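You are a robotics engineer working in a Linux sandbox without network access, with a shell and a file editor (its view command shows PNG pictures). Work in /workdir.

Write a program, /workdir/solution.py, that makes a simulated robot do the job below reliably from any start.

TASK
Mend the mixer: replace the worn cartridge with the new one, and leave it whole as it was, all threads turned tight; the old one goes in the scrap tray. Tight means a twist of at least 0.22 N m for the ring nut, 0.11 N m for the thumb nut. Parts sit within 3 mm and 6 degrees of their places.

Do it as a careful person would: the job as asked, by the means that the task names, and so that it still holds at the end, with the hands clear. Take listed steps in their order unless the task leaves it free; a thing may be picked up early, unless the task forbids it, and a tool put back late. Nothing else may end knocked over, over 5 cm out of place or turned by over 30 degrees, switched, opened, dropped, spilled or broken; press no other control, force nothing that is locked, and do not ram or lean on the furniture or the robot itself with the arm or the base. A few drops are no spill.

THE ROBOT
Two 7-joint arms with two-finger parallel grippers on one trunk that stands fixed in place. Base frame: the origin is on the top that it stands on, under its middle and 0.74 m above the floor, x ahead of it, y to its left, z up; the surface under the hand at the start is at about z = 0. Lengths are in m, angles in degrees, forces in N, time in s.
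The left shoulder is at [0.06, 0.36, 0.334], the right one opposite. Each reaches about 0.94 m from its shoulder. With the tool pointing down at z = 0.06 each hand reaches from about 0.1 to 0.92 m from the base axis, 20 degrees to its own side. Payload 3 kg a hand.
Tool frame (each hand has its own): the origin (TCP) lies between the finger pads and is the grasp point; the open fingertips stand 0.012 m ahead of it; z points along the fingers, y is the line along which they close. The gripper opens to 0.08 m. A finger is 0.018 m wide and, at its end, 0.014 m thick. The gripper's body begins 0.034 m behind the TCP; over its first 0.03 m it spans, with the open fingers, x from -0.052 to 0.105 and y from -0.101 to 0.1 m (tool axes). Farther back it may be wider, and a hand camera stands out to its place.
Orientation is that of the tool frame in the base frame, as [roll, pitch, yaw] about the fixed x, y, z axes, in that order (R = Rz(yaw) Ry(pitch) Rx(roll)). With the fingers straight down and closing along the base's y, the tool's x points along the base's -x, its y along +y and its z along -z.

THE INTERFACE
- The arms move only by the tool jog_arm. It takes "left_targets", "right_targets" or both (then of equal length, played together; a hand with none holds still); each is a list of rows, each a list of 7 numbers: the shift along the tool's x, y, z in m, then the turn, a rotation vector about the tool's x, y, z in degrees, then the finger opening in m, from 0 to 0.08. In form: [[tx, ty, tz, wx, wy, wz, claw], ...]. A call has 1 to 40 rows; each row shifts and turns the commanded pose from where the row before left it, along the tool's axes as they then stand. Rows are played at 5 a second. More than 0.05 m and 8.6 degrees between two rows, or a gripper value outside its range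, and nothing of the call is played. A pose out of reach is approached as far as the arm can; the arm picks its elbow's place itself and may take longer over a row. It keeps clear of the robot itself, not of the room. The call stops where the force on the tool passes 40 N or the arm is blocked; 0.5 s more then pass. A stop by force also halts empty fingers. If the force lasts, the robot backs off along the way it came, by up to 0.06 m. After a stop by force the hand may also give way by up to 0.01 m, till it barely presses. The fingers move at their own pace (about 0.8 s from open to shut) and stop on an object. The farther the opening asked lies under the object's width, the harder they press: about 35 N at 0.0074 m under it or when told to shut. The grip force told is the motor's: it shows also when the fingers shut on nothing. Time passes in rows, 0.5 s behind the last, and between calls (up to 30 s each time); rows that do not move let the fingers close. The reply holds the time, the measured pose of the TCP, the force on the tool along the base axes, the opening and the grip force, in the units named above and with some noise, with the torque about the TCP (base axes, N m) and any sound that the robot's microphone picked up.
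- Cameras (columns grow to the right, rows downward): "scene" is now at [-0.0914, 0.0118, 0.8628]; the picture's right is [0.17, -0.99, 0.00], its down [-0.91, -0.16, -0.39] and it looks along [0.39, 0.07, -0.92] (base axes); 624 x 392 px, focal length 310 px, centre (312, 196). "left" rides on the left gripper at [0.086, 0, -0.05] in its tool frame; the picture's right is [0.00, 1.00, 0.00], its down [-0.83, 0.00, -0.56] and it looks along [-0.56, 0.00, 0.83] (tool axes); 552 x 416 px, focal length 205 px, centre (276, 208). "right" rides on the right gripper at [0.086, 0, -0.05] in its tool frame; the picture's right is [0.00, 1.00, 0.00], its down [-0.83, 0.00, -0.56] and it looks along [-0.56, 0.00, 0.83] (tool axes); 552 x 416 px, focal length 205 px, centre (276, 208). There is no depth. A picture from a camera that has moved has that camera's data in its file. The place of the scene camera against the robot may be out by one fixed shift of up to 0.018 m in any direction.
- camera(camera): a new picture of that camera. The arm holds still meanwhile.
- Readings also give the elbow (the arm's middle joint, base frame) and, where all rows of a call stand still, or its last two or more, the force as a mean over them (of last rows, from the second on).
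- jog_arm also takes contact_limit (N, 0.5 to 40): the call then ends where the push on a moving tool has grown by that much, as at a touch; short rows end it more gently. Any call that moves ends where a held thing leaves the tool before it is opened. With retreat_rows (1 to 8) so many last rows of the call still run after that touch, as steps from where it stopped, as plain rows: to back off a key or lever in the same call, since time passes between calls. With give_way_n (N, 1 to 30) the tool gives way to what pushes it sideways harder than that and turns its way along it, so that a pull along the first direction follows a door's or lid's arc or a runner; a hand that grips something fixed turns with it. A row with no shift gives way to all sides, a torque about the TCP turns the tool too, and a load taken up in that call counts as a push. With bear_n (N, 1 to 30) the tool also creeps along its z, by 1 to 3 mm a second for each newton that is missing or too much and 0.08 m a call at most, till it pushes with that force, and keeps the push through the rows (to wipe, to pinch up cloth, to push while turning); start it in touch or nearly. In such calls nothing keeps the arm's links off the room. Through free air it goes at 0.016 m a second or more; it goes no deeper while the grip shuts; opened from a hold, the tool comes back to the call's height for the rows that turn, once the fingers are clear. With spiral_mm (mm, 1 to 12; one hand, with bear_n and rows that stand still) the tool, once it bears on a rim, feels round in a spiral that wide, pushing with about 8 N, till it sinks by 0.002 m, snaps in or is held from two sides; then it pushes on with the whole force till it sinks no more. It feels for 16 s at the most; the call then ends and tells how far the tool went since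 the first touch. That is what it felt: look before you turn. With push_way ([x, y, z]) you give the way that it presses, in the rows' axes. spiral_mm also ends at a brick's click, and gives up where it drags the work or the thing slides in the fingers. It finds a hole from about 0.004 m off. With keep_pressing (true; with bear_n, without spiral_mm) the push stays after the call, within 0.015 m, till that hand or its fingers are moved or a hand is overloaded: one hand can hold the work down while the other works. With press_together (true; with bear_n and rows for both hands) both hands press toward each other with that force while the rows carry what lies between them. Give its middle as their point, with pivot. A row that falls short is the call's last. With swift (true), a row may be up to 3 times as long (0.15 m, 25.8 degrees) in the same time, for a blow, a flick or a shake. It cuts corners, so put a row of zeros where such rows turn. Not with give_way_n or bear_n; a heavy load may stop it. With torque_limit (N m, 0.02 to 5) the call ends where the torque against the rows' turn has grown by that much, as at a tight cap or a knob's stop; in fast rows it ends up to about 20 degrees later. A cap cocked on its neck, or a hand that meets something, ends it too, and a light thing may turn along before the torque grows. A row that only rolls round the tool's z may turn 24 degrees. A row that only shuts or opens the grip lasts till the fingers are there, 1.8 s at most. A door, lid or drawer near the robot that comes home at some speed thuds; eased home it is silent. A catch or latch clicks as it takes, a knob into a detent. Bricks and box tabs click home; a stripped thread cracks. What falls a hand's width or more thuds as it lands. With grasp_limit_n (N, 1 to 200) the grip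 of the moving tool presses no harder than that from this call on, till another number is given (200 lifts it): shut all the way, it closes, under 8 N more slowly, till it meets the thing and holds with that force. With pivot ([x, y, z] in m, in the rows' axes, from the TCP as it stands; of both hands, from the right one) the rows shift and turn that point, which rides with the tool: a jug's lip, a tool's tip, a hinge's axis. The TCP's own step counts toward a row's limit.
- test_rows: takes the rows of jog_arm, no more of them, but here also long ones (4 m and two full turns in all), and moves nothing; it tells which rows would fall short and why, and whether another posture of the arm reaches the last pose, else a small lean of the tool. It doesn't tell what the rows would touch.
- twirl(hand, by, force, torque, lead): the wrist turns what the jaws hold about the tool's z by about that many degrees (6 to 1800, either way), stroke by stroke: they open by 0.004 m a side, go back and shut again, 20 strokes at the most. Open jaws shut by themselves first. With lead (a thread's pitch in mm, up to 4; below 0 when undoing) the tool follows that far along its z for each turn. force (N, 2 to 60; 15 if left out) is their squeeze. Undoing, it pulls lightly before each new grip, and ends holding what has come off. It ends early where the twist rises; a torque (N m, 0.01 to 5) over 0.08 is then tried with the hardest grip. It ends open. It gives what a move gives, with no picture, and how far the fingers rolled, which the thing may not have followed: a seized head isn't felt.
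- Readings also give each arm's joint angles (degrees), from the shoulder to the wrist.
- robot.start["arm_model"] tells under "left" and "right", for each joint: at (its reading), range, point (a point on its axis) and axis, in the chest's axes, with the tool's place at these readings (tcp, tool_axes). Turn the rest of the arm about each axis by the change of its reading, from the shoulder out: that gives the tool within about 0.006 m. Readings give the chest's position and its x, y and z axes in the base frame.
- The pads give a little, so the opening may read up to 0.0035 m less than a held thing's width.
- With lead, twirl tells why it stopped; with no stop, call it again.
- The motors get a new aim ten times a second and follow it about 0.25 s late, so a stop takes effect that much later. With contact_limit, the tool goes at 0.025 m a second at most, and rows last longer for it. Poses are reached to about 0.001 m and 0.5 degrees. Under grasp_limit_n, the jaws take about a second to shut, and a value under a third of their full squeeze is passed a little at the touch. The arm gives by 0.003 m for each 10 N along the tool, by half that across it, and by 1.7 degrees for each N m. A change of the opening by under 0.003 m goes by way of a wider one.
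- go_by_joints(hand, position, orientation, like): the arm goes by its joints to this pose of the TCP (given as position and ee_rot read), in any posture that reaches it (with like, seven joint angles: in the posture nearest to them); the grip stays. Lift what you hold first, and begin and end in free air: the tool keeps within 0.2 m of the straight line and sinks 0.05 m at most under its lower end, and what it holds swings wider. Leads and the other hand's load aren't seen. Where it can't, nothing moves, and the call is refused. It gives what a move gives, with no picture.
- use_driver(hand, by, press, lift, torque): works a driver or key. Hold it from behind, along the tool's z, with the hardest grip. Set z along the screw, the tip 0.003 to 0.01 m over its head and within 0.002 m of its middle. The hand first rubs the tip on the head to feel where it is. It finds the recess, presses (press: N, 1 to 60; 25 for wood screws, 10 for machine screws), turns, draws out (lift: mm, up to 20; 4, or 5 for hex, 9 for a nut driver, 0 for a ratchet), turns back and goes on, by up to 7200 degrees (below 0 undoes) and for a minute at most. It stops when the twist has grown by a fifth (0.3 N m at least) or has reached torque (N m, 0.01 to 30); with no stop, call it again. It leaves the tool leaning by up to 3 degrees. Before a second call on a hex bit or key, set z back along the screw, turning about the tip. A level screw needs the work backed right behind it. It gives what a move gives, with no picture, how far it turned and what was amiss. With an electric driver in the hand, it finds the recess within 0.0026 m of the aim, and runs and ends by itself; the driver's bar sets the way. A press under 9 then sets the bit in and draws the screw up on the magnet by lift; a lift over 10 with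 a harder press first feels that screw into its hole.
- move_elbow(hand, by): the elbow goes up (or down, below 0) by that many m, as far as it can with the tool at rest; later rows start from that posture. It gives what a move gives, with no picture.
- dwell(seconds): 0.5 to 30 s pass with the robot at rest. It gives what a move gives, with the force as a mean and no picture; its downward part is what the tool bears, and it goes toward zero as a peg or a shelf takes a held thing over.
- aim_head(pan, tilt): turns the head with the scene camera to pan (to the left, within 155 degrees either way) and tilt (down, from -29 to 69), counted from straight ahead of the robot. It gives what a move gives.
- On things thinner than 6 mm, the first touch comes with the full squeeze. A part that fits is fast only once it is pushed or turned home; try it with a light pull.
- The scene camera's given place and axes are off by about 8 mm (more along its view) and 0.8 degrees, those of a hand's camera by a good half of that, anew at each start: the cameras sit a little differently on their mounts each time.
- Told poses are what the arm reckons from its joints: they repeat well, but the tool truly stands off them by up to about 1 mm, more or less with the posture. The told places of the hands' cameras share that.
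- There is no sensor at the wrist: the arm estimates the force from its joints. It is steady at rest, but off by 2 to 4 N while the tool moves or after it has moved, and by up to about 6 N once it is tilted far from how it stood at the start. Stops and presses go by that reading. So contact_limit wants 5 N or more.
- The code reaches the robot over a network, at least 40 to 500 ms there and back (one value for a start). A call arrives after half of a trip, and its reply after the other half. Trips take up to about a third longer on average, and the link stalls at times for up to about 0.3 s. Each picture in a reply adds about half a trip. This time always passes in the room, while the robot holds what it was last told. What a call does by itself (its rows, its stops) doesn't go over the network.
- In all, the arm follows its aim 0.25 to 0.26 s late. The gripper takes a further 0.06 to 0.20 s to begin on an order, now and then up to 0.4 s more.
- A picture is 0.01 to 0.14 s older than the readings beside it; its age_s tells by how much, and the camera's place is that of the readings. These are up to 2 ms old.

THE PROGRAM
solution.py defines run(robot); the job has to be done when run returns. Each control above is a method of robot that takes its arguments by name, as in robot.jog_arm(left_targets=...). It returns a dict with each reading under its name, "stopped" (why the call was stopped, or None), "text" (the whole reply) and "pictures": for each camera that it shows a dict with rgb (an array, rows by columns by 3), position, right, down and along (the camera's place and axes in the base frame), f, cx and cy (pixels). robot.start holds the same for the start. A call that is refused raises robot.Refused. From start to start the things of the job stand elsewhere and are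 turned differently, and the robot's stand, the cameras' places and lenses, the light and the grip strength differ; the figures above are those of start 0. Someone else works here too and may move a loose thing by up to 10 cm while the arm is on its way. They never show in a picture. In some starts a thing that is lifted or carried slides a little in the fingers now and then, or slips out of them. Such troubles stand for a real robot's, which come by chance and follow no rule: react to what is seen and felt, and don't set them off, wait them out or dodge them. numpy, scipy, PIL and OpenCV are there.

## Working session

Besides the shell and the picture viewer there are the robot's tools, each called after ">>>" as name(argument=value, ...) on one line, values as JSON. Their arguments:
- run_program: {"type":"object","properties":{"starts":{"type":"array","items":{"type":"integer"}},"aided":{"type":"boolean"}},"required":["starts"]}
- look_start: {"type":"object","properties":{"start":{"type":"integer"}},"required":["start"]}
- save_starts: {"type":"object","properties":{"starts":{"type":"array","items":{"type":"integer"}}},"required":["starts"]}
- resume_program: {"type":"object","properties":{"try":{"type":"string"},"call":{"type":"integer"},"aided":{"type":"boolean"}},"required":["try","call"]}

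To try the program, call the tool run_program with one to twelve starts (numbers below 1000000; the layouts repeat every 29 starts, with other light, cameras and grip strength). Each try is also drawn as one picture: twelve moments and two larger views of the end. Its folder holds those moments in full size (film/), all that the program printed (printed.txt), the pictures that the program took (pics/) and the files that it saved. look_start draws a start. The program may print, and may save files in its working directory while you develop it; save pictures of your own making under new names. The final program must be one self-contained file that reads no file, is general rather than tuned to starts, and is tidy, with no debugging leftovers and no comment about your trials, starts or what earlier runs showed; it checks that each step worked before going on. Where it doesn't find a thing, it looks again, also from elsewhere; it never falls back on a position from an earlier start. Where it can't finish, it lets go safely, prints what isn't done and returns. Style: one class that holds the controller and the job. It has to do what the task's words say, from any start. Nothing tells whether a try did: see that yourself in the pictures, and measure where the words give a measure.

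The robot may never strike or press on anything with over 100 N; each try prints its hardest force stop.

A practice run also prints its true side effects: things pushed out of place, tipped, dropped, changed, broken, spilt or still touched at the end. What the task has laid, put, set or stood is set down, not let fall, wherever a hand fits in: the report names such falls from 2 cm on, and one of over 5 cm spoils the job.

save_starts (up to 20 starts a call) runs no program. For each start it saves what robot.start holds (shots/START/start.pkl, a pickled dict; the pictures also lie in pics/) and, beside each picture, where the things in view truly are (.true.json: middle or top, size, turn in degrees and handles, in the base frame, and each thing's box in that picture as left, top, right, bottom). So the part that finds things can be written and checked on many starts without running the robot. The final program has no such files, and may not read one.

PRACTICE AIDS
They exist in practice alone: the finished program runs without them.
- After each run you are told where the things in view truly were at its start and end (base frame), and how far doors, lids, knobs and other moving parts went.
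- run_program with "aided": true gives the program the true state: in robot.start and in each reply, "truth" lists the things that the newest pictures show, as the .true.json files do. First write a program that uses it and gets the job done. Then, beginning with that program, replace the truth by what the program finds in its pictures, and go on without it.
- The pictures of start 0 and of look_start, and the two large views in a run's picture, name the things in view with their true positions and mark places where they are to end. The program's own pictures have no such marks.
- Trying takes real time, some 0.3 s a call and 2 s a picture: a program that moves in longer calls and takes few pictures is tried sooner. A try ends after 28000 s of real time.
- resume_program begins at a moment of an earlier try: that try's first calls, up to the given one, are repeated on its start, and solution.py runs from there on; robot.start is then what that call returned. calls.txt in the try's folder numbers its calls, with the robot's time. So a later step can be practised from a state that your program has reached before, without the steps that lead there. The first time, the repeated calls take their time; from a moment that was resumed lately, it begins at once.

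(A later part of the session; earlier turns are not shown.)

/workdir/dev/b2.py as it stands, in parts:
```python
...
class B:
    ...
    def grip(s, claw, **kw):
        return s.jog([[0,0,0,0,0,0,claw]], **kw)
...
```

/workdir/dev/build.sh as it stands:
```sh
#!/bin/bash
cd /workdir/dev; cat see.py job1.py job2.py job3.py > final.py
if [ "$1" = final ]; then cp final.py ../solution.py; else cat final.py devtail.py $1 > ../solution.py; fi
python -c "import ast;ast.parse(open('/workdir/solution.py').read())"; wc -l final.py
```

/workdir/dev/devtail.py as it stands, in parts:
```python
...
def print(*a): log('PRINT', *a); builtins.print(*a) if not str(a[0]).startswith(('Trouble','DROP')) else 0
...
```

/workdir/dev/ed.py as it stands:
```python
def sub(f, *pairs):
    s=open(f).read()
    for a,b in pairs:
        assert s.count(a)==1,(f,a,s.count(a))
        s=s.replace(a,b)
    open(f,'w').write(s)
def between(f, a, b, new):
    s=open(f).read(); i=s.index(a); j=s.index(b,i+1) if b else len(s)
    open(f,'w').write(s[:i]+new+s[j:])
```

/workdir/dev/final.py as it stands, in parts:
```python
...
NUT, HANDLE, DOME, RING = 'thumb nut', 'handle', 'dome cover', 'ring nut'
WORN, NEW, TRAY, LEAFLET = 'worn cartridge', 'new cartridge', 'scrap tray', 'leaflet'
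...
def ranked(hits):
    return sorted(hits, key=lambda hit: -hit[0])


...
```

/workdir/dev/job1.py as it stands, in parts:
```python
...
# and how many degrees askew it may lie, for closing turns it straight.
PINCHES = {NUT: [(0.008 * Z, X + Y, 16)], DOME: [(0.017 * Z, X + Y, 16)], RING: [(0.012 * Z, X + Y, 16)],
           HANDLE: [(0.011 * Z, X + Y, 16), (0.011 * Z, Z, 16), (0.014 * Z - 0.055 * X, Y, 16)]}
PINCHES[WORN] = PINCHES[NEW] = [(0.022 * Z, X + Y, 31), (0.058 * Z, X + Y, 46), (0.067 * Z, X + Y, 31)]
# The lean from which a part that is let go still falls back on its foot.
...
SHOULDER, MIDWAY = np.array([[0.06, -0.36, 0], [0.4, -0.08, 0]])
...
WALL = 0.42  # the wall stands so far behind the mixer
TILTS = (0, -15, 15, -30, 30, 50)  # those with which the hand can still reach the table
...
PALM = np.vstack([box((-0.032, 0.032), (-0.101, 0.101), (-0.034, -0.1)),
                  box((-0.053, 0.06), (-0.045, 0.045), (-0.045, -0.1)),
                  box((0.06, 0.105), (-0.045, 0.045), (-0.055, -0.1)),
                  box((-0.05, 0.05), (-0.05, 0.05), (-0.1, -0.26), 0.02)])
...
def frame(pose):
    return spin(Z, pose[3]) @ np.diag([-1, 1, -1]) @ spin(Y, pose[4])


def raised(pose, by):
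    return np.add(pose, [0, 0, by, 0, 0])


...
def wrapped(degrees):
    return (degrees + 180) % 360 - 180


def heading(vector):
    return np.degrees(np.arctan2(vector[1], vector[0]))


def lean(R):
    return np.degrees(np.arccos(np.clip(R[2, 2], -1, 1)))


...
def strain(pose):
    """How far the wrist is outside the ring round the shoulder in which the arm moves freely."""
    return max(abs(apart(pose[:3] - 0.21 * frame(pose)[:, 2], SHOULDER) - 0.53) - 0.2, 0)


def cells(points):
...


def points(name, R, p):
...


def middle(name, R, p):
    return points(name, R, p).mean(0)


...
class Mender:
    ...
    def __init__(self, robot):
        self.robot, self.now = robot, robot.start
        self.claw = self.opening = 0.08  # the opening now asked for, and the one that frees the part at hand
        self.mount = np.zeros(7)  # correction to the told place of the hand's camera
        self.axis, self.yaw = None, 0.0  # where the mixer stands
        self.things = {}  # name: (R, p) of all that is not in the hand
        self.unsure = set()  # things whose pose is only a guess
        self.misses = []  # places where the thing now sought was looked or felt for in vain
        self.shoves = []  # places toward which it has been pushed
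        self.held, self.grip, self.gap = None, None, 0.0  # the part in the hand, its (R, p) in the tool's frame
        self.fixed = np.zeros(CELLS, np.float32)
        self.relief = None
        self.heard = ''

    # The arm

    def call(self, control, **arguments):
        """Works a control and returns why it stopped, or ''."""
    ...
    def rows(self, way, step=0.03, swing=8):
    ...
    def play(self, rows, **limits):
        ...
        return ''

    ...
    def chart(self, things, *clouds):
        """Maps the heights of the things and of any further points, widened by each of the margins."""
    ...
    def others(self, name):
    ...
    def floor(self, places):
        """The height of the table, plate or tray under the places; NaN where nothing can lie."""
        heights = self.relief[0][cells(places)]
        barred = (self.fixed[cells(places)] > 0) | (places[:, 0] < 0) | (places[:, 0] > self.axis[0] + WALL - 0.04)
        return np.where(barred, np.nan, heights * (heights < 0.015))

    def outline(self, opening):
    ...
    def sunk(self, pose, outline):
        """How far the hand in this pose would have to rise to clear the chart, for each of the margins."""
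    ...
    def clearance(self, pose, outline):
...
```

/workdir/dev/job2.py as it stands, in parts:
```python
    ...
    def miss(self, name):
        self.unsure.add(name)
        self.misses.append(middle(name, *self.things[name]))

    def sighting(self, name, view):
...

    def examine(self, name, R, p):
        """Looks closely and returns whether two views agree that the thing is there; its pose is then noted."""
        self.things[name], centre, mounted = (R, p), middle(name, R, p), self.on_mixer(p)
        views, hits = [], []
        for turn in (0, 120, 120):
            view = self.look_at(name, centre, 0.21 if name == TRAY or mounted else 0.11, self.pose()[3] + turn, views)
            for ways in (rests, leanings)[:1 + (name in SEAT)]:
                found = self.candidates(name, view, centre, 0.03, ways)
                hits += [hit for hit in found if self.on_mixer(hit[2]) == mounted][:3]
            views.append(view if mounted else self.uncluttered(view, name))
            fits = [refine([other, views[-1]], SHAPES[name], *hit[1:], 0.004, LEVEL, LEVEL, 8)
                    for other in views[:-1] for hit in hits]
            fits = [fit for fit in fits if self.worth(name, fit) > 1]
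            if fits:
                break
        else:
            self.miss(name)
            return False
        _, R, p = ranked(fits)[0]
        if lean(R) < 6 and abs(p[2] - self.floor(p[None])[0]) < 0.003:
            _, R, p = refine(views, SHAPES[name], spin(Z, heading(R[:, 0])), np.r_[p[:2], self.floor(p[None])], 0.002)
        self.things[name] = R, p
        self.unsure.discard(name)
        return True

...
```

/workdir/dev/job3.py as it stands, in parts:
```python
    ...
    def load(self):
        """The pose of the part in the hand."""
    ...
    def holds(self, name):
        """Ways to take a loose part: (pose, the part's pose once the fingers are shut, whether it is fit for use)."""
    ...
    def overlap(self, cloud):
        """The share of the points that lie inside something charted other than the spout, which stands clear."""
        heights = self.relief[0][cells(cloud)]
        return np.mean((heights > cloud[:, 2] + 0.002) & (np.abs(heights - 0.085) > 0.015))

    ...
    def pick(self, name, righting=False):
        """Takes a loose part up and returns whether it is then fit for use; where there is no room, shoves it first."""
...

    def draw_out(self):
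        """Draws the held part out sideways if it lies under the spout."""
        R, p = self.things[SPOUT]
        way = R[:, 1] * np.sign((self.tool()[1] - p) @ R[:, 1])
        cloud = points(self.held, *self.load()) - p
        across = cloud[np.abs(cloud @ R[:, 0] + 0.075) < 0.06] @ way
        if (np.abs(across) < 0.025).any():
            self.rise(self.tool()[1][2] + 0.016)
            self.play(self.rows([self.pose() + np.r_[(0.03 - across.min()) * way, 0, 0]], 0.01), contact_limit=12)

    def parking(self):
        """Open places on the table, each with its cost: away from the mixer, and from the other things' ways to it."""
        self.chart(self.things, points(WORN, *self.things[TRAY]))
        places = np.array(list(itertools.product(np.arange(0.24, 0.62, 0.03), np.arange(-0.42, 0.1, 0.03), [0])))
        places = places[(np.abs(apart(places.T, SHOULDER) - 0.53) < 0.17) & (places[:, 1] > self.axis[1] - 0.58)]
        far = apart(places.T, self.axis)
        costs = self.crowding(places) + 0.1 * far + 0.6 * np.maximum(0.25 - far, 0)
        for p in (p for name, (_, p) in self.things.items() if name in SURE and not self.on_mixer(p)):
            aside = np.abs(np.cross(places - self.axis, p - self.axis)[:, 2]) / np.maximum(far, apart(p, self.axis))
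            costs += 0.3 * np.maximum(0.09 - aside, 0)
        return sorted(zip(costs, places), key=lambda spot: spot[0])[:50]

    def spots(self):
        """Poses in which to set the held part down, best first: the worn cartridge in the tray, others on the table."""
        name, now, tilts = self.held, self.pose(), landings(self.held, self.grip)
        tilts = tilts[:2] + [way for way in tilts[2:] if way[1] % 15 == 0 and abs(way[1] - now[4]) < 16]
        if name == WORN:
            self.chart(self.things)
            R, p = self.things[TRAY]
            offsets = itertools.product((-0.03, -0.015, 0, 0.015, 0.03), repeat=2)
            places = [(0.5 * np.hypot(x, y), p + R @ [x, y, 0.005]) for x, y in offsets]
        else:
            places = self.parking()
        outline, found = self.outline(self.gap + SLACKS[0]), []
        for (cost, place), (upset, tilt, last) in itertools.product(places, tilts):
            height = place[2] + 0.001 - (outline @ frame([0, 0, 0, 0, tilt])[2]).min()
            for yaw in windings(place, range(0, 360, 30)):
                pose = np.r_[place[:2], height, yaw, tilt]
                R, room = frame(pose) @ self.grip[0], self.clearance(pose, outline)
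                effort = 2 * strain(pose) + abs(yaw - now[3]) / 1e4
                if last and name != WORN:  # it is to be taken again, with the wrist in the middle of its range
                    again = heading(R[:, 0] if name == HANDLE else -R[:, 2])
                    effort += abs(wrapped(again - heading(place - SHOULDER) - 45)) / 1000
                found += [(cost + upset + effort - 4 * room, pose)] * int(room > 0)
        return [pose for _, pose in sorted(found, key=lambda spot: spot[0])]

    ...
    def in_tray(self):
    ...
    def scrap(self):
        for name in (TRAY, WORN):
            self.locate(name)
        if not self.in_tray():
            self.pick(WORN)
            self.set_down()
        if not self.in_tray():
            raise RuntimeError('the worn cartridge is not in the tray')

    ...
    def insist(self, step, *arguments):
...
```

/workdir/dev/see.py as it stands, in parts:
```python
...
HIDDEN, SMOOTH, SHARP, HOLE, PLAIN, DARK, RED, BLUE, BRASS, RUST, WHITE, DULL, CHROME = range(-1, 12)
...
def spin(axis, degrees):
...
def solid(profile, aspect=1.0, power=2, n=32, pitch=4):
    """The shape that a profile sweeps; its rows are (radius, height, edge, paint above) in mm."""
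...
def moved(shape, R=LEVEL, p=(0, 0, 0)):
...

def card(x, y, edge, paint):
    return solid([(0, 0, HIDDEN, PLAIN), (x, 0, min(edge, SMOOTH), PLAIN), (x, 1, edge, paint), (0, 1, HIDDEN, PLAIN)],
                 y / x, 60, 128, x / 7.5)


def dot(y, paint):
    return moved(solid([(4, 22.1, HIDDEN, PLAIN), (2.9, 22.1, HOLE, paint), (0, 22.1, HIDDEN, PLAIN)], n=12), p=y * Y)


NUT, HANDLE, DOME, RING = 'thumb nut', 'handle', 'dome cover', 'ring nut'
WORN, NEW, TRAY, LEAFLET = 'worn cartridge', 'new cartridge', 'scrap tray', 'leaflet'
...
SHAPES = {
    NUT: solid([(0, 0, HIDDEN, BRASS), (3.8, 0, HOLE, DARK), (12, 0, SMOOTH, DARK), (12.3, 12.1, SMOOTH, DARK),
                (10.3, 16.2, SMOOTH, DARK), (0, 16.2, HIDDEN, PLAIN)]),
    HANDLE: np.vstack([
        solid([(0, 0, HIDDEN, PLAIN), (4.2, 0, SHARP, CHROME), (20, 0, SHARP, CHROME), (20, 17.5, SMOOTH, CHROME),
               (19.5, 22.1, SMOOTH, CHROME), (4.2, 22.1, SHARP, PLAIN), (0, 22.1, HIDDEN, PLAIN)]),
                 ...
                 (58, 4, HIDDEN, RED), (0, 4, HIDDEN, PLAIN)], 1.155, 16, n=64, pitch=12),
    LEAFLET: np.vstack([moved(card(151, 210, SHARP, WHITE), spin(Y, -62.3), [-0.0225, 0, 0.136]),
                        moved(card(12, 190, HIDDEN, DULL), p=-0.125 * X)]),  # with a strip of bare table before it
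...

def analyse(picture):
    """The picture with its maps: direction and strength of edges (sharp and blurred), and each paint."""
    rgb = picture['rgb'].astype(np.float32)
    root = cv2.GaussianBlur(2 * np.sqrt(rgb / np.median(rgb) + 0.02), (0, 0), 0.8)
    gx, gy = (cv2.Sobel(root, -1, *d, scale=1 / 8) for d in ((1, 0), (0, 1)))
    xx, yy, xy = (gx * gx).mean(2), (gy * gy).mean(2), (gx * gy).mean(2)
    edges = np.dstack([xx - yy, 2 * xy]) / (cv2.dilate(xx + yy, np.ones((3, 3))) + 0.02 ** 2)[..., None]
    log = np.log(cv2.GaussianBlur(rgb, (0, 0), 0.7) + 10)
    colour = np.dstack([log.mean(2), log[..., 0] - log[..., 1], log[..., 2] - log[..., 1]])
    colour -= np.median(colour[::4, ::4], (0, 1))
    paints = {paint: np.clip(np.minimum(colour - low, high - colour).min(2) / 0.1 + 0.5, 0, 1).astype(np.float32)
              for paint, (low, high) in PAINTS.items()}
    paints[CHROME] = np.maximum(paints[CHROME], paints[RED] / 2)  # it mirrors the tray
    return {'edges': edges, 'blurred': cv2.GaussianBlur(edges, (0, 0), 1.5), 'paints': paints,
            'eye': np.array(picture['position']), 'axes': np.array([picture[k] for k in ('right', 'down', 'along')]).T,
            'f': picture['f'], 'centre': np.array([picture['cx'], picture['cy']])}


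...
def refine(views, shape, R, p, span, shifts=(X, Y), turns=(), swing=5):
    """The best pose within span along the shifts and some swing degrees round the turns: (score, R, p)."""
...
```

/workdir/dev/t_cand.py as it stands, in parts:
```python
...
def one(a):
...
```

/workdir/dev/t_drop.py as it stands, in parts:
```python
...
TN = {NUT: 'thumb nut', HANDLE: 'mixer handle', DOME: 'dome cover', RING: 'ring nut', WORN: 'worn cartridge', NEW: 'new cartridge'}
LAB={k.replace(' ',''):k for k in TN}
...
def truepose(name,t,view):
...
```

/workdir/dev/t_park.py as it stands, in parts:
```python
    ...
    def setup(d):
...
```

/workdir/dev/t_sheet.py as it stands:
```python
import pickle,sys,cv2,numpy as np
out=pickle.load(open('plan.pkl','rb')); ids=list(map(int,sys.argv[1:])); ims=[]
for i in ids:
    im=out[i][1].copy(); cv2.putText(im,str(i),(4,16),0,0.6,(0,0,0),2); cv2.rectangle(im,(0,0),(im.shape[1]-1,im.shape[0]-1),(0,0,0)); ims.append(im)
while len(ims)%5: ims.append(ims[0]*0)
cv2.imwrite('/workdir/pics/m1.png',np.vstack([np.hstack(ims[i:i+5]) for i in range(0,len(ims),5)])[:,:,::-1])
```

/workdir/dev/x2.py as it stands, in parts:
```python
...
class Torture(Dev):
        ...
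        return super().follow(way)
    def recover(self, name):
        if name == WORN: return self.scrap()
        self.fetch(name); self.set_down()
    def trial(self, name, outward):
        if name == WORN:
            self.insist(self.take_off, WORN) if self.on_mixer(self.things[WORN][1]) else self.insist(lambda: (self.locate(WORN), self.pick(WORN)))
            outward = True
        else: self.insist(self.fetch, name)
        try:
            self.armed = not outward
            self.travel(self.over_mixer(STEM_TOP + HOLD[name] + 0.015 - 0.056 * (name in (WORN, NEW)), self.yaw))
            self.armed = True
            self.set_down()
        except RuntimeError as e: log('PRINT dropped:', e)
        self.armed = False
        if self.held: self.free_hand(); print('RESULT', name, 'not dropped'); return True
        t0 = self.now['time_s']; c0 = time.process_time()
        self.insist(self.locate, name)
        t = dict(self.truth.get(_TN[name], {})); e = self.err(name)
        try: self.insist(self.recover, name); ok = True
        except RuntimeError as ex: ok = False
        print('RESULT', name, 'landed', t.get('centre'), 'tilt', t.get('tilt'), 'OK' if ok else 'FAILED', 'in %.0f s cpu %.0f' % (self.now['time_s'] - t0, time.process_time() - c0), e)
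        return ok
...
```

View /workdir/pics/m1.png

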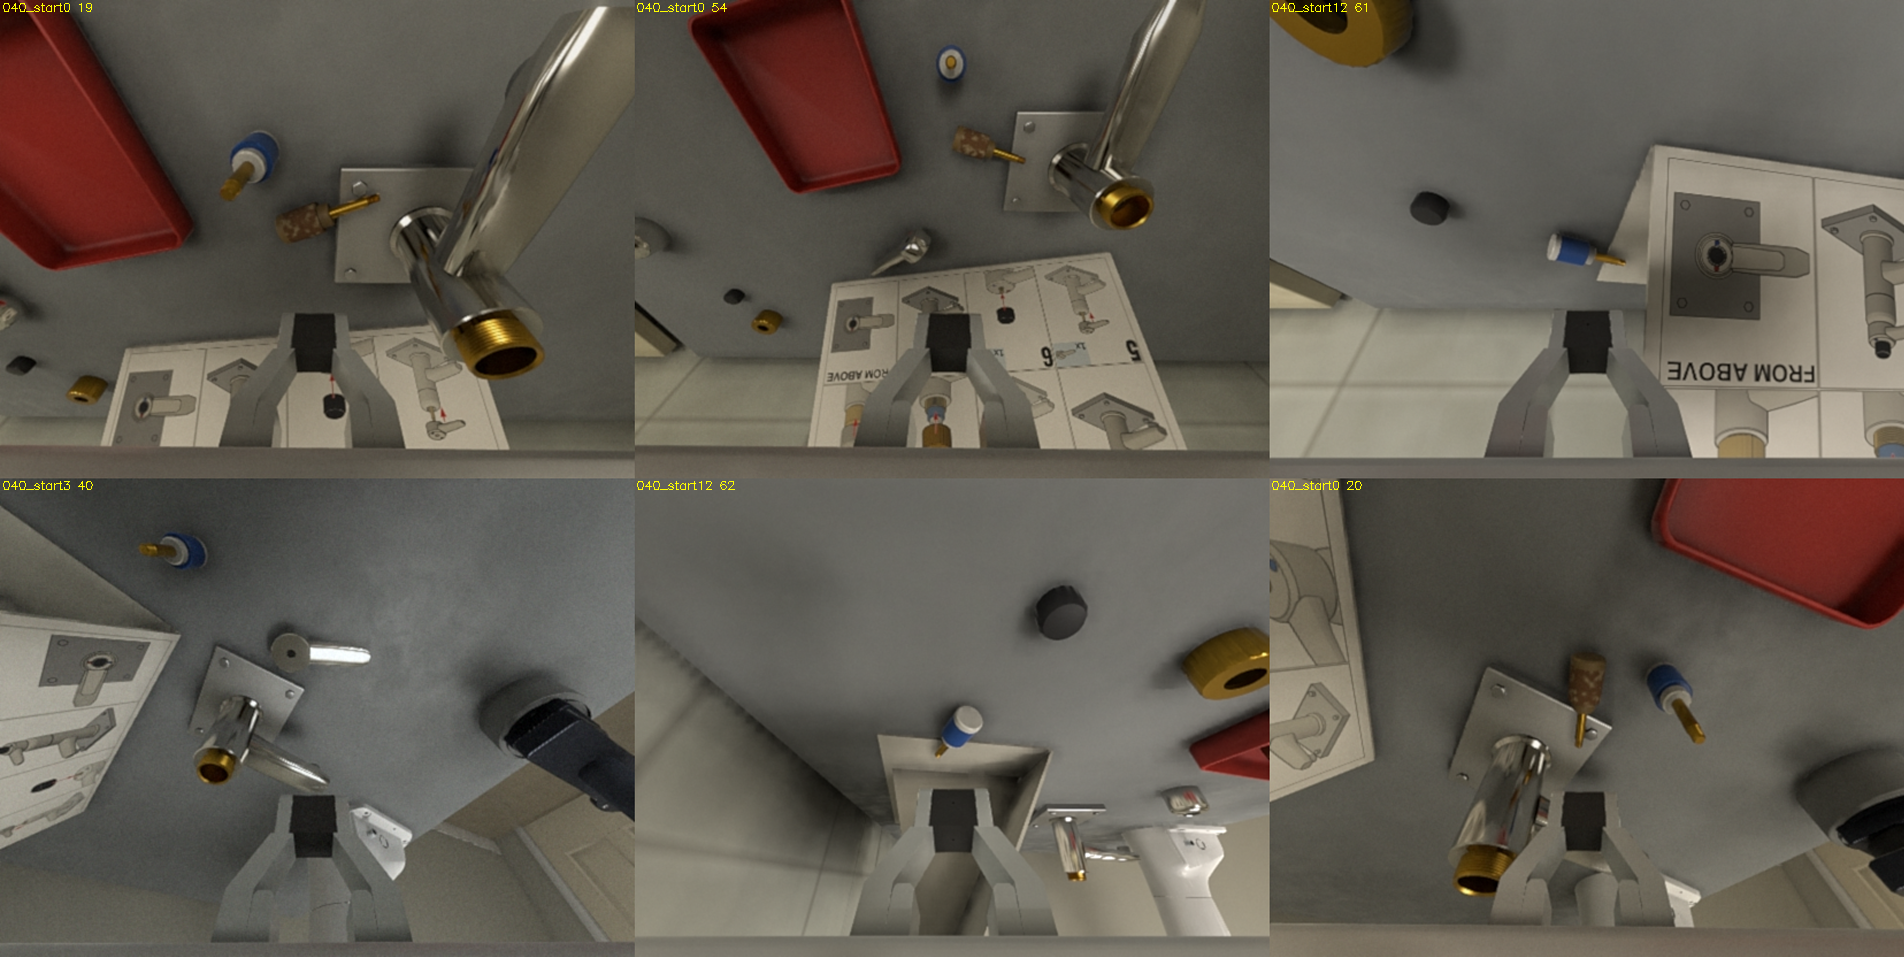

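```bash
cd /workdir/dev; python - <<'EOF'
from ed import *
between('see.py','def card(x, y, edge, paint):','def dot(y, paint):','')
between('see.py','    LEAFLET: np.vstack([moved(card','}\n\n\ndef analyse','''    LEAFLET: np.vstack([  # the sloping page, and a strip of bare table before it
        moved(solid([(0, 0, HIDDEN, PLAIN), (151, 0, SMOOTH, PLAIN), (151, 1, SHARP, WHITE), (0, 1, HIDDEN, PLAIN)],
                    1.39, 60, n=128, pitch=20), spin(Y, -62.3), [-0.0225, 0, 0.136]),
        moved(solid([(12, 1, HIDDEN, DULL), (0, 1, HIDDEN, PLAIN)], 16, 60, n=128, pitch=1.6), p=-0.125 * X)]),
''')
between('job2.py','''        if lean(R) < 6 and abs(p[2]''','''        self.unsure.discard(name)
        return True''','''        if lean(R) < 11 and abs(p[2] - self.floor(p[None])[0]) < 0.003:
            R, p = spin(Z, heading(R[:, 0])), np.r_[p[:2], self.floor(p[None])]
        self.things[name] = refine(views, SHAPES[name], R, p - min(*points(name, R, p)[:, 2], 0) * Z, 0.003)[1:]
''')
sub('job1.py',("0.014 * Z - 0.055 * X","0.012 * Z - 0.055 * X"),
("        self.heard = ''\n","        self.heard = ''\n        self.fallen = set()  # parts that slipped out of the fingers and have not been taken up since\n"),
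("            self.unsure.add(name)\n            self.call('dwell'","            self.unsure.add(name)\n            self.fallen.add(name)\n            self.call('dwell'"))
sub('job3.py',("        if not self.in_tray():\n            self.pick(WORN)","        if WORN in self.fallen or not self.in_tray():\n            self.fallen.discard(WORN)\n            self.pick(WORN)"))
EOF
./build.sh; cat > t_one.py <<'EOF'
from t_plan import *
def case(r,k,name):
    d=load(glob.glob(f'/workdir/runs/{r}/v{k:03d}*')[0]); j,v=setup(d); h=truepose(name,tr(d,TN[name]),v); j.things[name]=h[1:]
    R,p=h[1:]; j.things[name]=R,p-min(*points(name,R,p)[:,2],0)*Z
    return dict(f=f'{r}/{k}',name=name,things=j.things,axis=j.axis,yaw=j.yaw,read=d['read'])
if __name__=='__main__':
    a=sys.argv[1:]; out=[one(case(a[i],int(a[i+1]),LAB[a[i+2]])) for i in range(0,len(a),3)]
    for o in out: print(o[0])
    pickle.dump(out,open('plan.pkl','wb'))
EOF
python t_one.py 040_start12 61 newcartridge 040_start0 19 worncartridge 040_start0 54 handle 040_start3 40 handle 040_start3 46 handle; python t_sheet.py 0 1 2 3 4; python - <<'EOF'
from t_cand import *
print(one((glob.glob('/workdir/runs/040_start0/v054*')[0],HANDLE)))
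d=load(glob.glob('/workdir/runs/040_start12/v061*')[0]); print(d['state']['things'][LEAFLET], tr(d,'leaflet'))
EOF
```

```text
1215 final.py
040_start12/61     new ca lean  92 at [ 0.6  -0.15] rel [ 0.23 -0.33] PUSHES 0 [] 0.1s
040_start0/19      worn c lean  94 at [0.3  0.05] rel [-0.02 -0.08] PUSHES 0 [] 0.1s
040_start0/54      handle lean  91 at [ 0.44 -0.07] rel [ 0.12 -0.2 ] grips  12 best [-45. -15.] op 0.045 w 0.022 land (0, 90) 0.0s
040_start3/40      handle lean 171 at [0.28 0.06] rel [-0.04 -0.12] grips  20 best [ 22. -30.] op 0.048 w 0.024 land (90, 0) 0.1s
040_start3/46      handle lean 173 at [0.2  0.02] rel [-0.12 -0.16] grips  48 best [110.   0.] op 0.064 w 0.040 land (0, 180) 0.1s
040_start0/v054_loca true [ 0.445 -0.077  0.017] tilt 90 hid 0 | 0.93(l90,190mm) 0.94(l180,11mm) 0.87(l90,10mm) 0.85(l180,11mm) 0.81(l180,15mm)
(array([[ 0.9891,  0.1471,  0.    ],
       [-0.1471,  0.9891,  0.    ],
       [ 0.    ,  0.    ,  1.    ]]), array([ 0.6109,  0.0851, -0.0001])) {'name': 'leaflet', 'centre': [0.614, 0.088, 0.133], 'size': [0.42, 0.193, 0.265], 'yaw': -99.0, 'tilt': 0, 'foot_top_z': [0.0, 0.265]}
```

View /workdir/pics/m1.png

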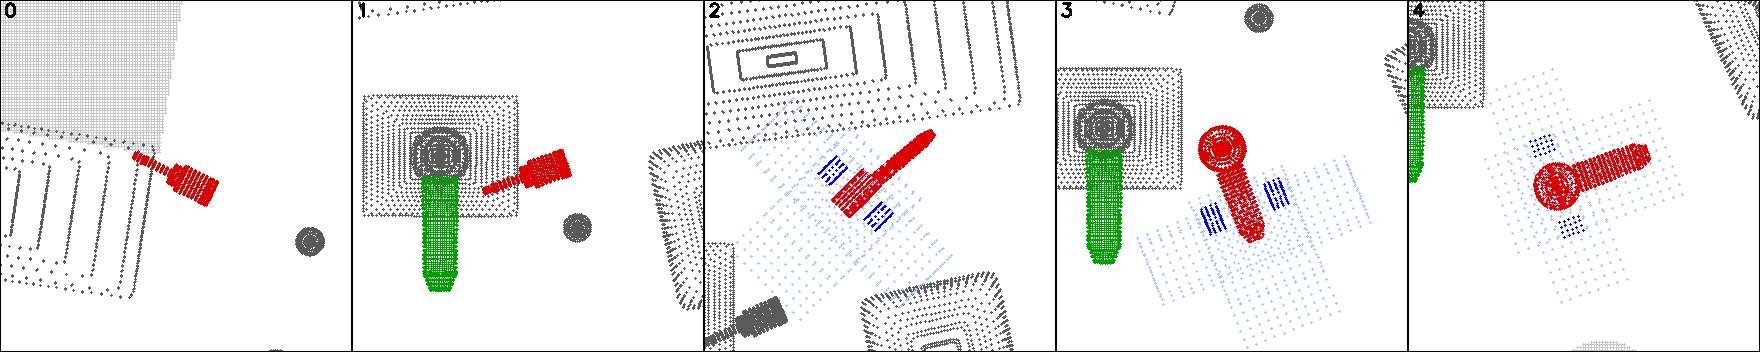

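```bash
cd /workdir/dev; python - <<'EOF'
from ed import *
between('job2.py','''        _, R, p = ranked(fits)[0]''','''        self.unsure.discard(name)
        return True''','''        self.things[name] = refine(views, SHAPES[name], *self.grounded(name, *ranked(fits)[0][1:]), 0.003)[1:]
''')
sub('job2.py',('''    def examine(self, name, R, p):''','''    def grounded(self, name, R, p):
        """The pose laid flat on what is under it, if it is nearly so; else just kept out of the table."""
        T = spin(Z, heading(R[:, 0])) @ spin(X, 180 * (lean(R) > 90))
        q = middle(name, R, p) - middle(name, T, 0)
        gap = points(name, T, q)[:, 2].min() - self.floor(q[None])[0]
        if lean(T.T @ R) < 11 and abs(gap) < 0.005:
            return T, q - gap * Z
        return R, p - min(points(name, R, p)[:, 2].min(), 0) * Z

    def examine(self, name, R, p):'''))
between('job3.py','    def draw_out(self):','    def parking(self):','''    def draw_out(self):
        """Draws the held part out sideways from under anything that overhangs it."""
        self.chart(self.things)
        pose, outline = raised(self.pose(), 0.016), self.outline(self.gap)
        for length, angle in itertools.product(np.arange(0, 0.1, 0.01), range(0, 360, 15)):
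            goal = pose + np.r_[length * spin(Z, angle)[:, 0], 0, 0]
            if self.sunk(goal, outline)[1] < 0.035:
                if length:
                    self.play(self.rows([pose, goal], 0.01), contact_limit=12)
                return

''')
sub('job3.py',('''inside something charted other than the spout, which stands clear."""''','''inside something low."""'''),
("(np.abs(heights - 0.085) > 0.015))","(heights < 0.06))"))
sub('job1.py',("[(0.022 * Z, X + Y, 31), ","[(0.01 * Z, X + Y, 31), (0.024 * Z, X + Y, 31), "))
sub('t_one.py',("R,p=h[1:]; j.things[name]=R,p-min(*points(name,R,p)[:,2],0)*Z","j.chart(j.others(name)); j.things[name]=j.grounded(name,*h[1:])"))
sub('x2.py',("    def recover(self, name):","""    budget = 10 ** 9
    def look(self):
        if self.n > self.budget: raise RuntimeError('over budget')
        return super().look()
    def recover(self, name):"""),
("        t0 = self.now['time_s']; c0","        self.budget = self.n + 45; t0 = self.now['time_s']; c0"),
("        self.insist(self.locate, name)\n        t = dict(","        try: self.insist(self.locate, name)\n        except RuntimeError: pass\n        t = dict("),
("        print('RESULT', name, 'landed'","        self.budget = 10 ** 9\n        print('RESULT', name, 'landed'"))
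EOF
./build.sh; python t_one.py 040_start12 61 newcartridge 040_start0 19 worncartridge 040_start0 54 handle 040_start3 40 handle 040_start3 46 handle; python - <<'EOF'
from t_one import *
o=case('040_start12',61,NEW); j=mk(o); j.chart(j.others(NEW))
for pose,st,r in j.holds(NEW):
    s=j.sunk(pose,j.outline(0.035))[1]
    if s<0.1: print(pose.round(3),round(s,4))
EOF
```

```text
1222 final.py
040_start12/61     new ca lean  92 at [ 0.6  -0.15] rel [ 0.23 -0.33] grips   6 best [ 79. -15.] op 0.054 w 0.025 land (-15, 90) 0.1s
040_start0/19      worn c lean  94 at [0.3  0.05] rel [-0.02 -0.08] PUSHES 0 [] 0.1s
040_start0/54      handle lean  91 at [ 0.44 -0.07] rel [ 0.12 -0.2 ] grips  12 best [-45. -15.] op 0.045 w 0.022 land (0, 90) 0.0s
040_start3/40      handle lean 180 at [0.28 0.06] rel [-0.04 -0.12] grips  47 best [ 22. -30.] op 0.046 w 0.024 land (90, 0) 0.1s
040_start3/46      handle lean 180 at [0.2  0.02] rel [-0.12 -0.16] grips  58 best [80.  0.] op 0.064 w 0.041 land (0, 180) 0.1s
[  0.587  -0.175   0.018  63.721 -30.   ] 0.0059
[  0.588  -0.174   0.019  78.721 -15.   ] -0.0049
[  0.587  -0.175   0.018  78.721 -30.   ] 0.0014
[  0.588  -0.175   0.018  93.721 -30.   ] -0.0033
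[  0.586  -0.174   0.018  48.721 -30.   ] 0.042
[  0.593  -0.162   0.018  63.721 -30.   ] 0.0727
[  0.594  -0.162   0.018  78.721 -30.   ] 0.0064
```

```bash
cd /workdir/dev; python - <<'EOF'
from ed import *
sub('job1.py',
("""        barred = (self.fixed[cells(places)] > 0) | (places[:, 0] < 0) | (places[:, 0] > self.axis[0] + WALL - 0.04)
        return np.where(barred, np.nan, heights * (heights < 0.015))
""","""        return np.where((self.fixed[cells(places)] > 0) | (places[:, 0] < 0), np.nan, heights * (heights < 0.015))
"""))
between('job1.py',"PINCHES = {NUT","PINCHES[WORN]","""PINCHES = {NUT: [(0.008 * Z, Z, 16), (0.008 * Z, X + Y, 16)],
           DOME: [(0.017 * Z - 0.013 * X, Z, 16), (0.017 * Z, X + Y, 16)],
           RING: [(0.012 * Z - 0.01 * X, Z, 16), (0.012 * Z, X + Y, 16)],
           HANDLE: [(0.011 * Z, Z, 16), (0.011 * Z, X + Y, 16), (0.012 * Z - 0.055 * X, Y, 16)]}
""")
sub('job3.py',
("""                R, room = frame(pose) @ self.grip[0], self.clearance(pose, outline)
                effort = 2 * strain(pose) + abs(yaw - now[3]) / 1e4
                if last and name != WORN:  # it is to be taken again, with the wrist in the middle of its range
                    again = heading(R[:, 0] if name == HANDLE else -R[:, 2])
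                    effort += abs(wrapped(again - heading(place - SHOULDER) - 45)) / 1000
""","""                room, effort = self.clearance(pose, outline), 2 * strain(pose) + abs(yaw - now[3]) / 1e4
                if last and name != WORN:
                    effort += self.awkwardness(pose)
"""),
("    def spots(self):",'''    def awkwardness(self, pose):
        """How hard it will be to take the held part again and right it, if it is laid down from this pose."""
        R, p = frame(pose) @ self.grip[0], pose[:3] + frame(pose) @ self.grip[1]
        yaw = heading(R[:, 0] if self.held == HANDLE else -R[:, 2])
        again = np.r_[(p + R @ PINCHES[self.held][-1][0])[:2], 0.02, yaw, min(TILTS)]
        return abs(wrapped(yaw - heading(p - SHOULDER) - 45)) / 1000 + strain(again) - 8 * self.clearance(again, PALM)

    def spots(self):'''))
EOF
./build.sh; python t_cases.py; python t_plan.py | grep -v READY | cut -c1-150 | awk '/PUSHES/ || /ring|dome|thumb/'; ./build.sh x2.py
```

```text
1228 final.py
309 119
2 036_start21/v021   worn c lean  90 at [ 0.34 -0.13] rel [-0.04 -0.26] PUSHES 145 (array([ 0.029, 30.   ,  0.   ]), array([ 0.025, -0.093])) 0.1s
4 037_start1/v011    thumb  lean   9 at [ 0.35 -0.05] rel [-0.02 -0.13] grips 128 best [108.   0.] op 0.048 w 0.024 land (0, 0) 0.2s
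7 037_start10/v013   handle lean   0 at [0.26 0.11] rel [-0.11 -0.07] PUSHES 185 (array([  0.03,  60.  , -30.  ]), array([-0.018, -0.031])) 0.1s
9 037_start10/v026   new ca lean  92 at [0.34 0.14] rel [-0.04 -0.04] PUSHES 0 [] 0.2s
12 037_start13/v033   ring n lean  88 at [0.14 0.27] rel [-0.18  0.05] PUSHES 0 [] 0.0s
14 037_start14/v022   worn c lean  88 at [0.47 0.01] rel [ 0.15 -0.12] PUSHES 0 [] 0.2s
22 037_start2/v034    new ca lean  90 at [0.23 0.18] rel [-0.09 -0.05] PUSHES 3 (array([  0.018,  90.   , -15.   ]), array([-0.025,  0.025])) 0.2s
23 037_start22/v014   handle lean 173 at [0.28 0.11] rel [-0.09  0.03] PUSHES 26 (array([ 0.026, 90.   , 50.   ]), array([-0.083, -0.048])) 0.1s
24 037_start22/v026   dome c lean  89 at [0.47 0.1 ] rel [0.09 0.02] grips  12 best [174.   0.] op 0.059 w 0.035 land (0, 90) 0.1s
25 037_start22/v029   ring n lean  91 at [0.25 0.35] rel [-0.13  0.27] grips  52 best [126. -30.] op 0.067 w 0.041 land (55, 0) 0.1s
27 037_start22/v038   new ca lean  91 at [0.3  0.04] rel [-0.07 -0.04] PUSHES 6 (array([  0.031,  90.   , -15.   ]), array([0.   , 0.036])) 0.1s
28 037_start9/v011    thumb  lean   7 at [0.28 0.01] rel [-0.04 -0.11] grips  18 best [51.  0.] op 0.048 w 0.024 land (0, 0) 0.1s
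32 038_start30/v021   worn c lean  92 at [ 0.39 -0.11] rel [ 0.02 -0.19] PUSHES 54 (array([0.028, 0.   , 0.   ]), array([0.036, 0.   ])) 0.1s
33 038_start30/v030   ring n lean   1 at [ 0.55 -0.08] rel [ 0.18 -0.16] grips  16 best [ 76. -15.] op 0.063 w 0.040 land (-15, 0) 0.1s
42 038_start40/v053   worn c lean  91 at [ 0.3  -0.07] rel [-0.02 -0.25] PUSHES 294 (array([ 0.029, 30.   ,  0.   ]), array([0.083, 0.048])) 0.2s
48 039_start0/v164    thumb  lean   6 at [0.29 0.02] rel [-0.04 -0.11] PUSHES 0 [] 0.1s
58 039_start12/v415   thumb  lean  97 at [0.07 0.6 ] rel [-0.3   0.42] grips  64 best [177. -30.] op 0.047 w 0.025 land (55, 0) 0.1s
59 039_start12/v423   ring n lean   1 at [0.27 0.09] rel [-0.1  -0.09] PUSHES 82 (array([  0.027, 240.   ,  30.   ]), array([-0.048, -0.083])) 0.1s
66 039_start15/v061   new ca lean  94 at [0.2  0.28] rel [-0.17  0.05] PUSHES 1 (array([  0.031, 240.   ,  50.   ]), array([-0.018,  0.031])) 0.1s
71 039_start15/v166   handle lean  93 at [0.28 0.32] rel [-0.1   0.08] PUSHES 203 (array([ 0.046, 90.   ,  0.   ]), array([-0.   , -0.036])) 0.0s
77 039_start8/v023    worn c lean  93 at [ 0.15 -0.1 ] rel [-0.22 -0.19] PUSHES 0 [] 0.2s
80 040_start0/v020    worn c lean  86 at [0.3  0.05] rel [-0.02 -0.08] PUSHES 0 [] 0.1s
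81 040_start0/v039    ring n lean 178 at [0.41 0.01] rel [ 0.09 -0.12] grips  48 best [-6.  0.] op 0.063 w 0.041 land (65, 90) 0.1s
82 040_start0/v045    ring n lean  87 at [ 0.59 -0.43] rel [ 0.27 -0.56] grips  86 best [-90. -30.] op 0.063 w 0.041 land (55, 0) 0.1s
1228 final.py
```

```bash
cd /workdir; ls runs | tail -3; tail -5 solution.py; grep -c Torture solution.py; cd dev; python t_plan.py | awk '$1>=80 && !/READY/' | cut -c1-150
```

```text
040_start3
040_start5
040_start8
def run(robot):
    j = Torture(robot)
    try: j.run()
    except Exception: print(traceback.format_exc())
    print('t', j.now['time_s'], 'pictures', j.n, 'lowest elbow', j.elbow, 'cpu %.0f' % time.process_time())
2
80 040_start0/v020    worn c lean  86 at [0.3  0.05] rel [-0.02 -0.08] PUSHES 0 [] 0.1s
81 040_start0/v039    ring n lean 178 at [0.41 0.01] rel [ 0.09 -0.12] grips  48 best [-6.  0.] op 0.063 w 0.041 land (65, 90) 0.2s
82 040_start0/v045    ring n lean  87 at [ 0.59 -0.43] rel [ 0.27 -0.56] grips  86 best [-90. -30.] op 0.063 w 0.041 land (55, 0) 0.2s
84 040_start12/v020   worn c lean  89 at [0.29 0.04] rel [-0.08 -0.14] grips  15 best [75.  0.] op 0.047 w 0.025 land (0, 90) 0.1s
85 040_start12/v027   worn c lean  90 at [ 0.25 -0.15] rel [-0.12 -0.33] grips 110 best [61.  0.] op 0.047 w 0.025 land (0, 90) 0.3s
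86 040_start12/v032   new ca lean  92 at [ 0.62 -0.33] rel [ 0.25 -0.51] grips 298 best [165.   0.] op 0.029 w 0.007 land (90, 0) 0.6s
89 040_start12/v062   new ca lean  93 at [ 0.6  -0.15] rel [ 0.23 -0.33] grips   6 best [ 82. -15.] op 0.054 w 0.025 land (-15, 90) 0.1s
90 040_start15/v021   worn c lean  90 at [0.41 0.  ] rel [ 0.04 -0.23] grips  54 best [-33.   0.] op 0.029 w 0.007 land (0, 90) 0.2s
91 040_start15/v028   worn c lean  93 at [ 0.48 -0.05] rel [ 0.11 -0.28] grips 269 best [1. 0.] op 0.047 w 0.025 land (0, 90) 0.5s
93 040_start15/v042   handle lean 178 at [0.31 0.12] rel [-0.07 -0.11] grips   5 best [ 23. -30.] op 0.064 w 0.041 land (-30, 180) 0.1s
94 040_start15/v054   new ca lean  92 at [0.45 0.11] rel [ 0.08 -0.12] grips 242 best [235.   0.] op 0.035 w 0.007 land (90, 0) 0.5s
98 040_start3/v027    worn c lean  91 at [0.38 0.37] rel [0.06 0.19] grips 216 best [95.  0.] op 0.047 w 0.025 land (0, 90) 0.4s
99 040_start3/v034    worn c lean  92 at [ 0.36 -0.15] rel [ 0.03 -0.33] grips 134 best [60.  0.] op 0.047 w 0.025 land (0, 90) 0.3s
100 040_start3/v039    handle lean 174 at [0.28 0.06] rel [-0.04 -0.12] grips  36 best [ 37. -30.] op 0.052 w 0.024 land (90, 0) 0.1s
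101 040_start3/v045    handle lean 177 at [0.23 0.03] rel [-0.1  -0.15] grips  60 best [102.   0.] op 0.063 w 0.040 land (0, 180) 0.1s
102 040_start3/v048    handle lean 177 at [0.21 0.01] rel [-0.12 -0.16] grips  72 best [90.  0.] op 0.062 w 0.040 land (0, 180) 0.1s
103 040_start3/v053    handle lean 175 at [ 0.26 -0.02] rel [-0.07 -0.2 ] grips  64 best [-29.   0.] op 0.064 w 0.041 land (-5, 180) 0.1s
104 040_start3/v072    handle lean 175 at [ 0.23 -0.02] rel [-0.09 -0.2 ] grips  76 best [65.  0.] op 0.064 w 0.041 land (0, 180) 0.2s
105 040_start3/v453    new ca lean  91 at [ 0.53 -0.15] rel [ 0.21 -0.33] grips 281 best [ 28. -15.] op 0.029 w 0.007 land (75, 0) 0.5s
106 040_start3/v465    new ca lean  92 at [ 0.57 -0.13] rel [ 0.25 -0.31] grips 302 best [128. -30.] op 0.047 w 0.025 land (60, 0) 0.5s
107 040_start5/v020    worn c lean  92 at [0.27 0.06] rel [-0.1  -0.11] grips  10 best [113.   0.] op 0.041 w 0.007 land (0, 90) 0.2s
108 040_start5/v027    worn c lean  90 at [ 0.25 -0.1 ] rel [-0.12 -0.28] grips 245 best [30.  0.] op 0.047 w 0.025 land (0, 90) 0.5s
109 040_start5/v032    new ca lean  91 at [0.41 0.14] rel [ 0.04 -0.04] grips   8 best [ 8. 30.] op 0.036 w 0.007 land (30, 90) 0.2s
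110 040_start5/v038    new ca lean  94 at [0.26 0.09] rel [-0.12 -0.09] grips 149 best [ 62. -15.] op 0.029 w 0.007 land (80, 0) 0.3s
112 040_start5/v068    new ca lean  95 at [0.16 0.25] rel [-0.21  0.07] grips  18 best [ 79. -15.] op 0.035 w 0.007 land (80, 0) 0.2s
113 040_start8/v024    worn c lean  91 at [ 0.18 -0.11] rel [-0.19 -0.19] grips  14 best [-10.   0.] op 0.029 w 0.007 land (0, 90) 0.2s
116 040_start8/v044    new ca lean  92 at [ 0.41 -0.08] rel [ 0.04 -0.16] grips 190 best [ 89. -30.] op 0.047 w 0.025 land (60, 0) 0.3s
```

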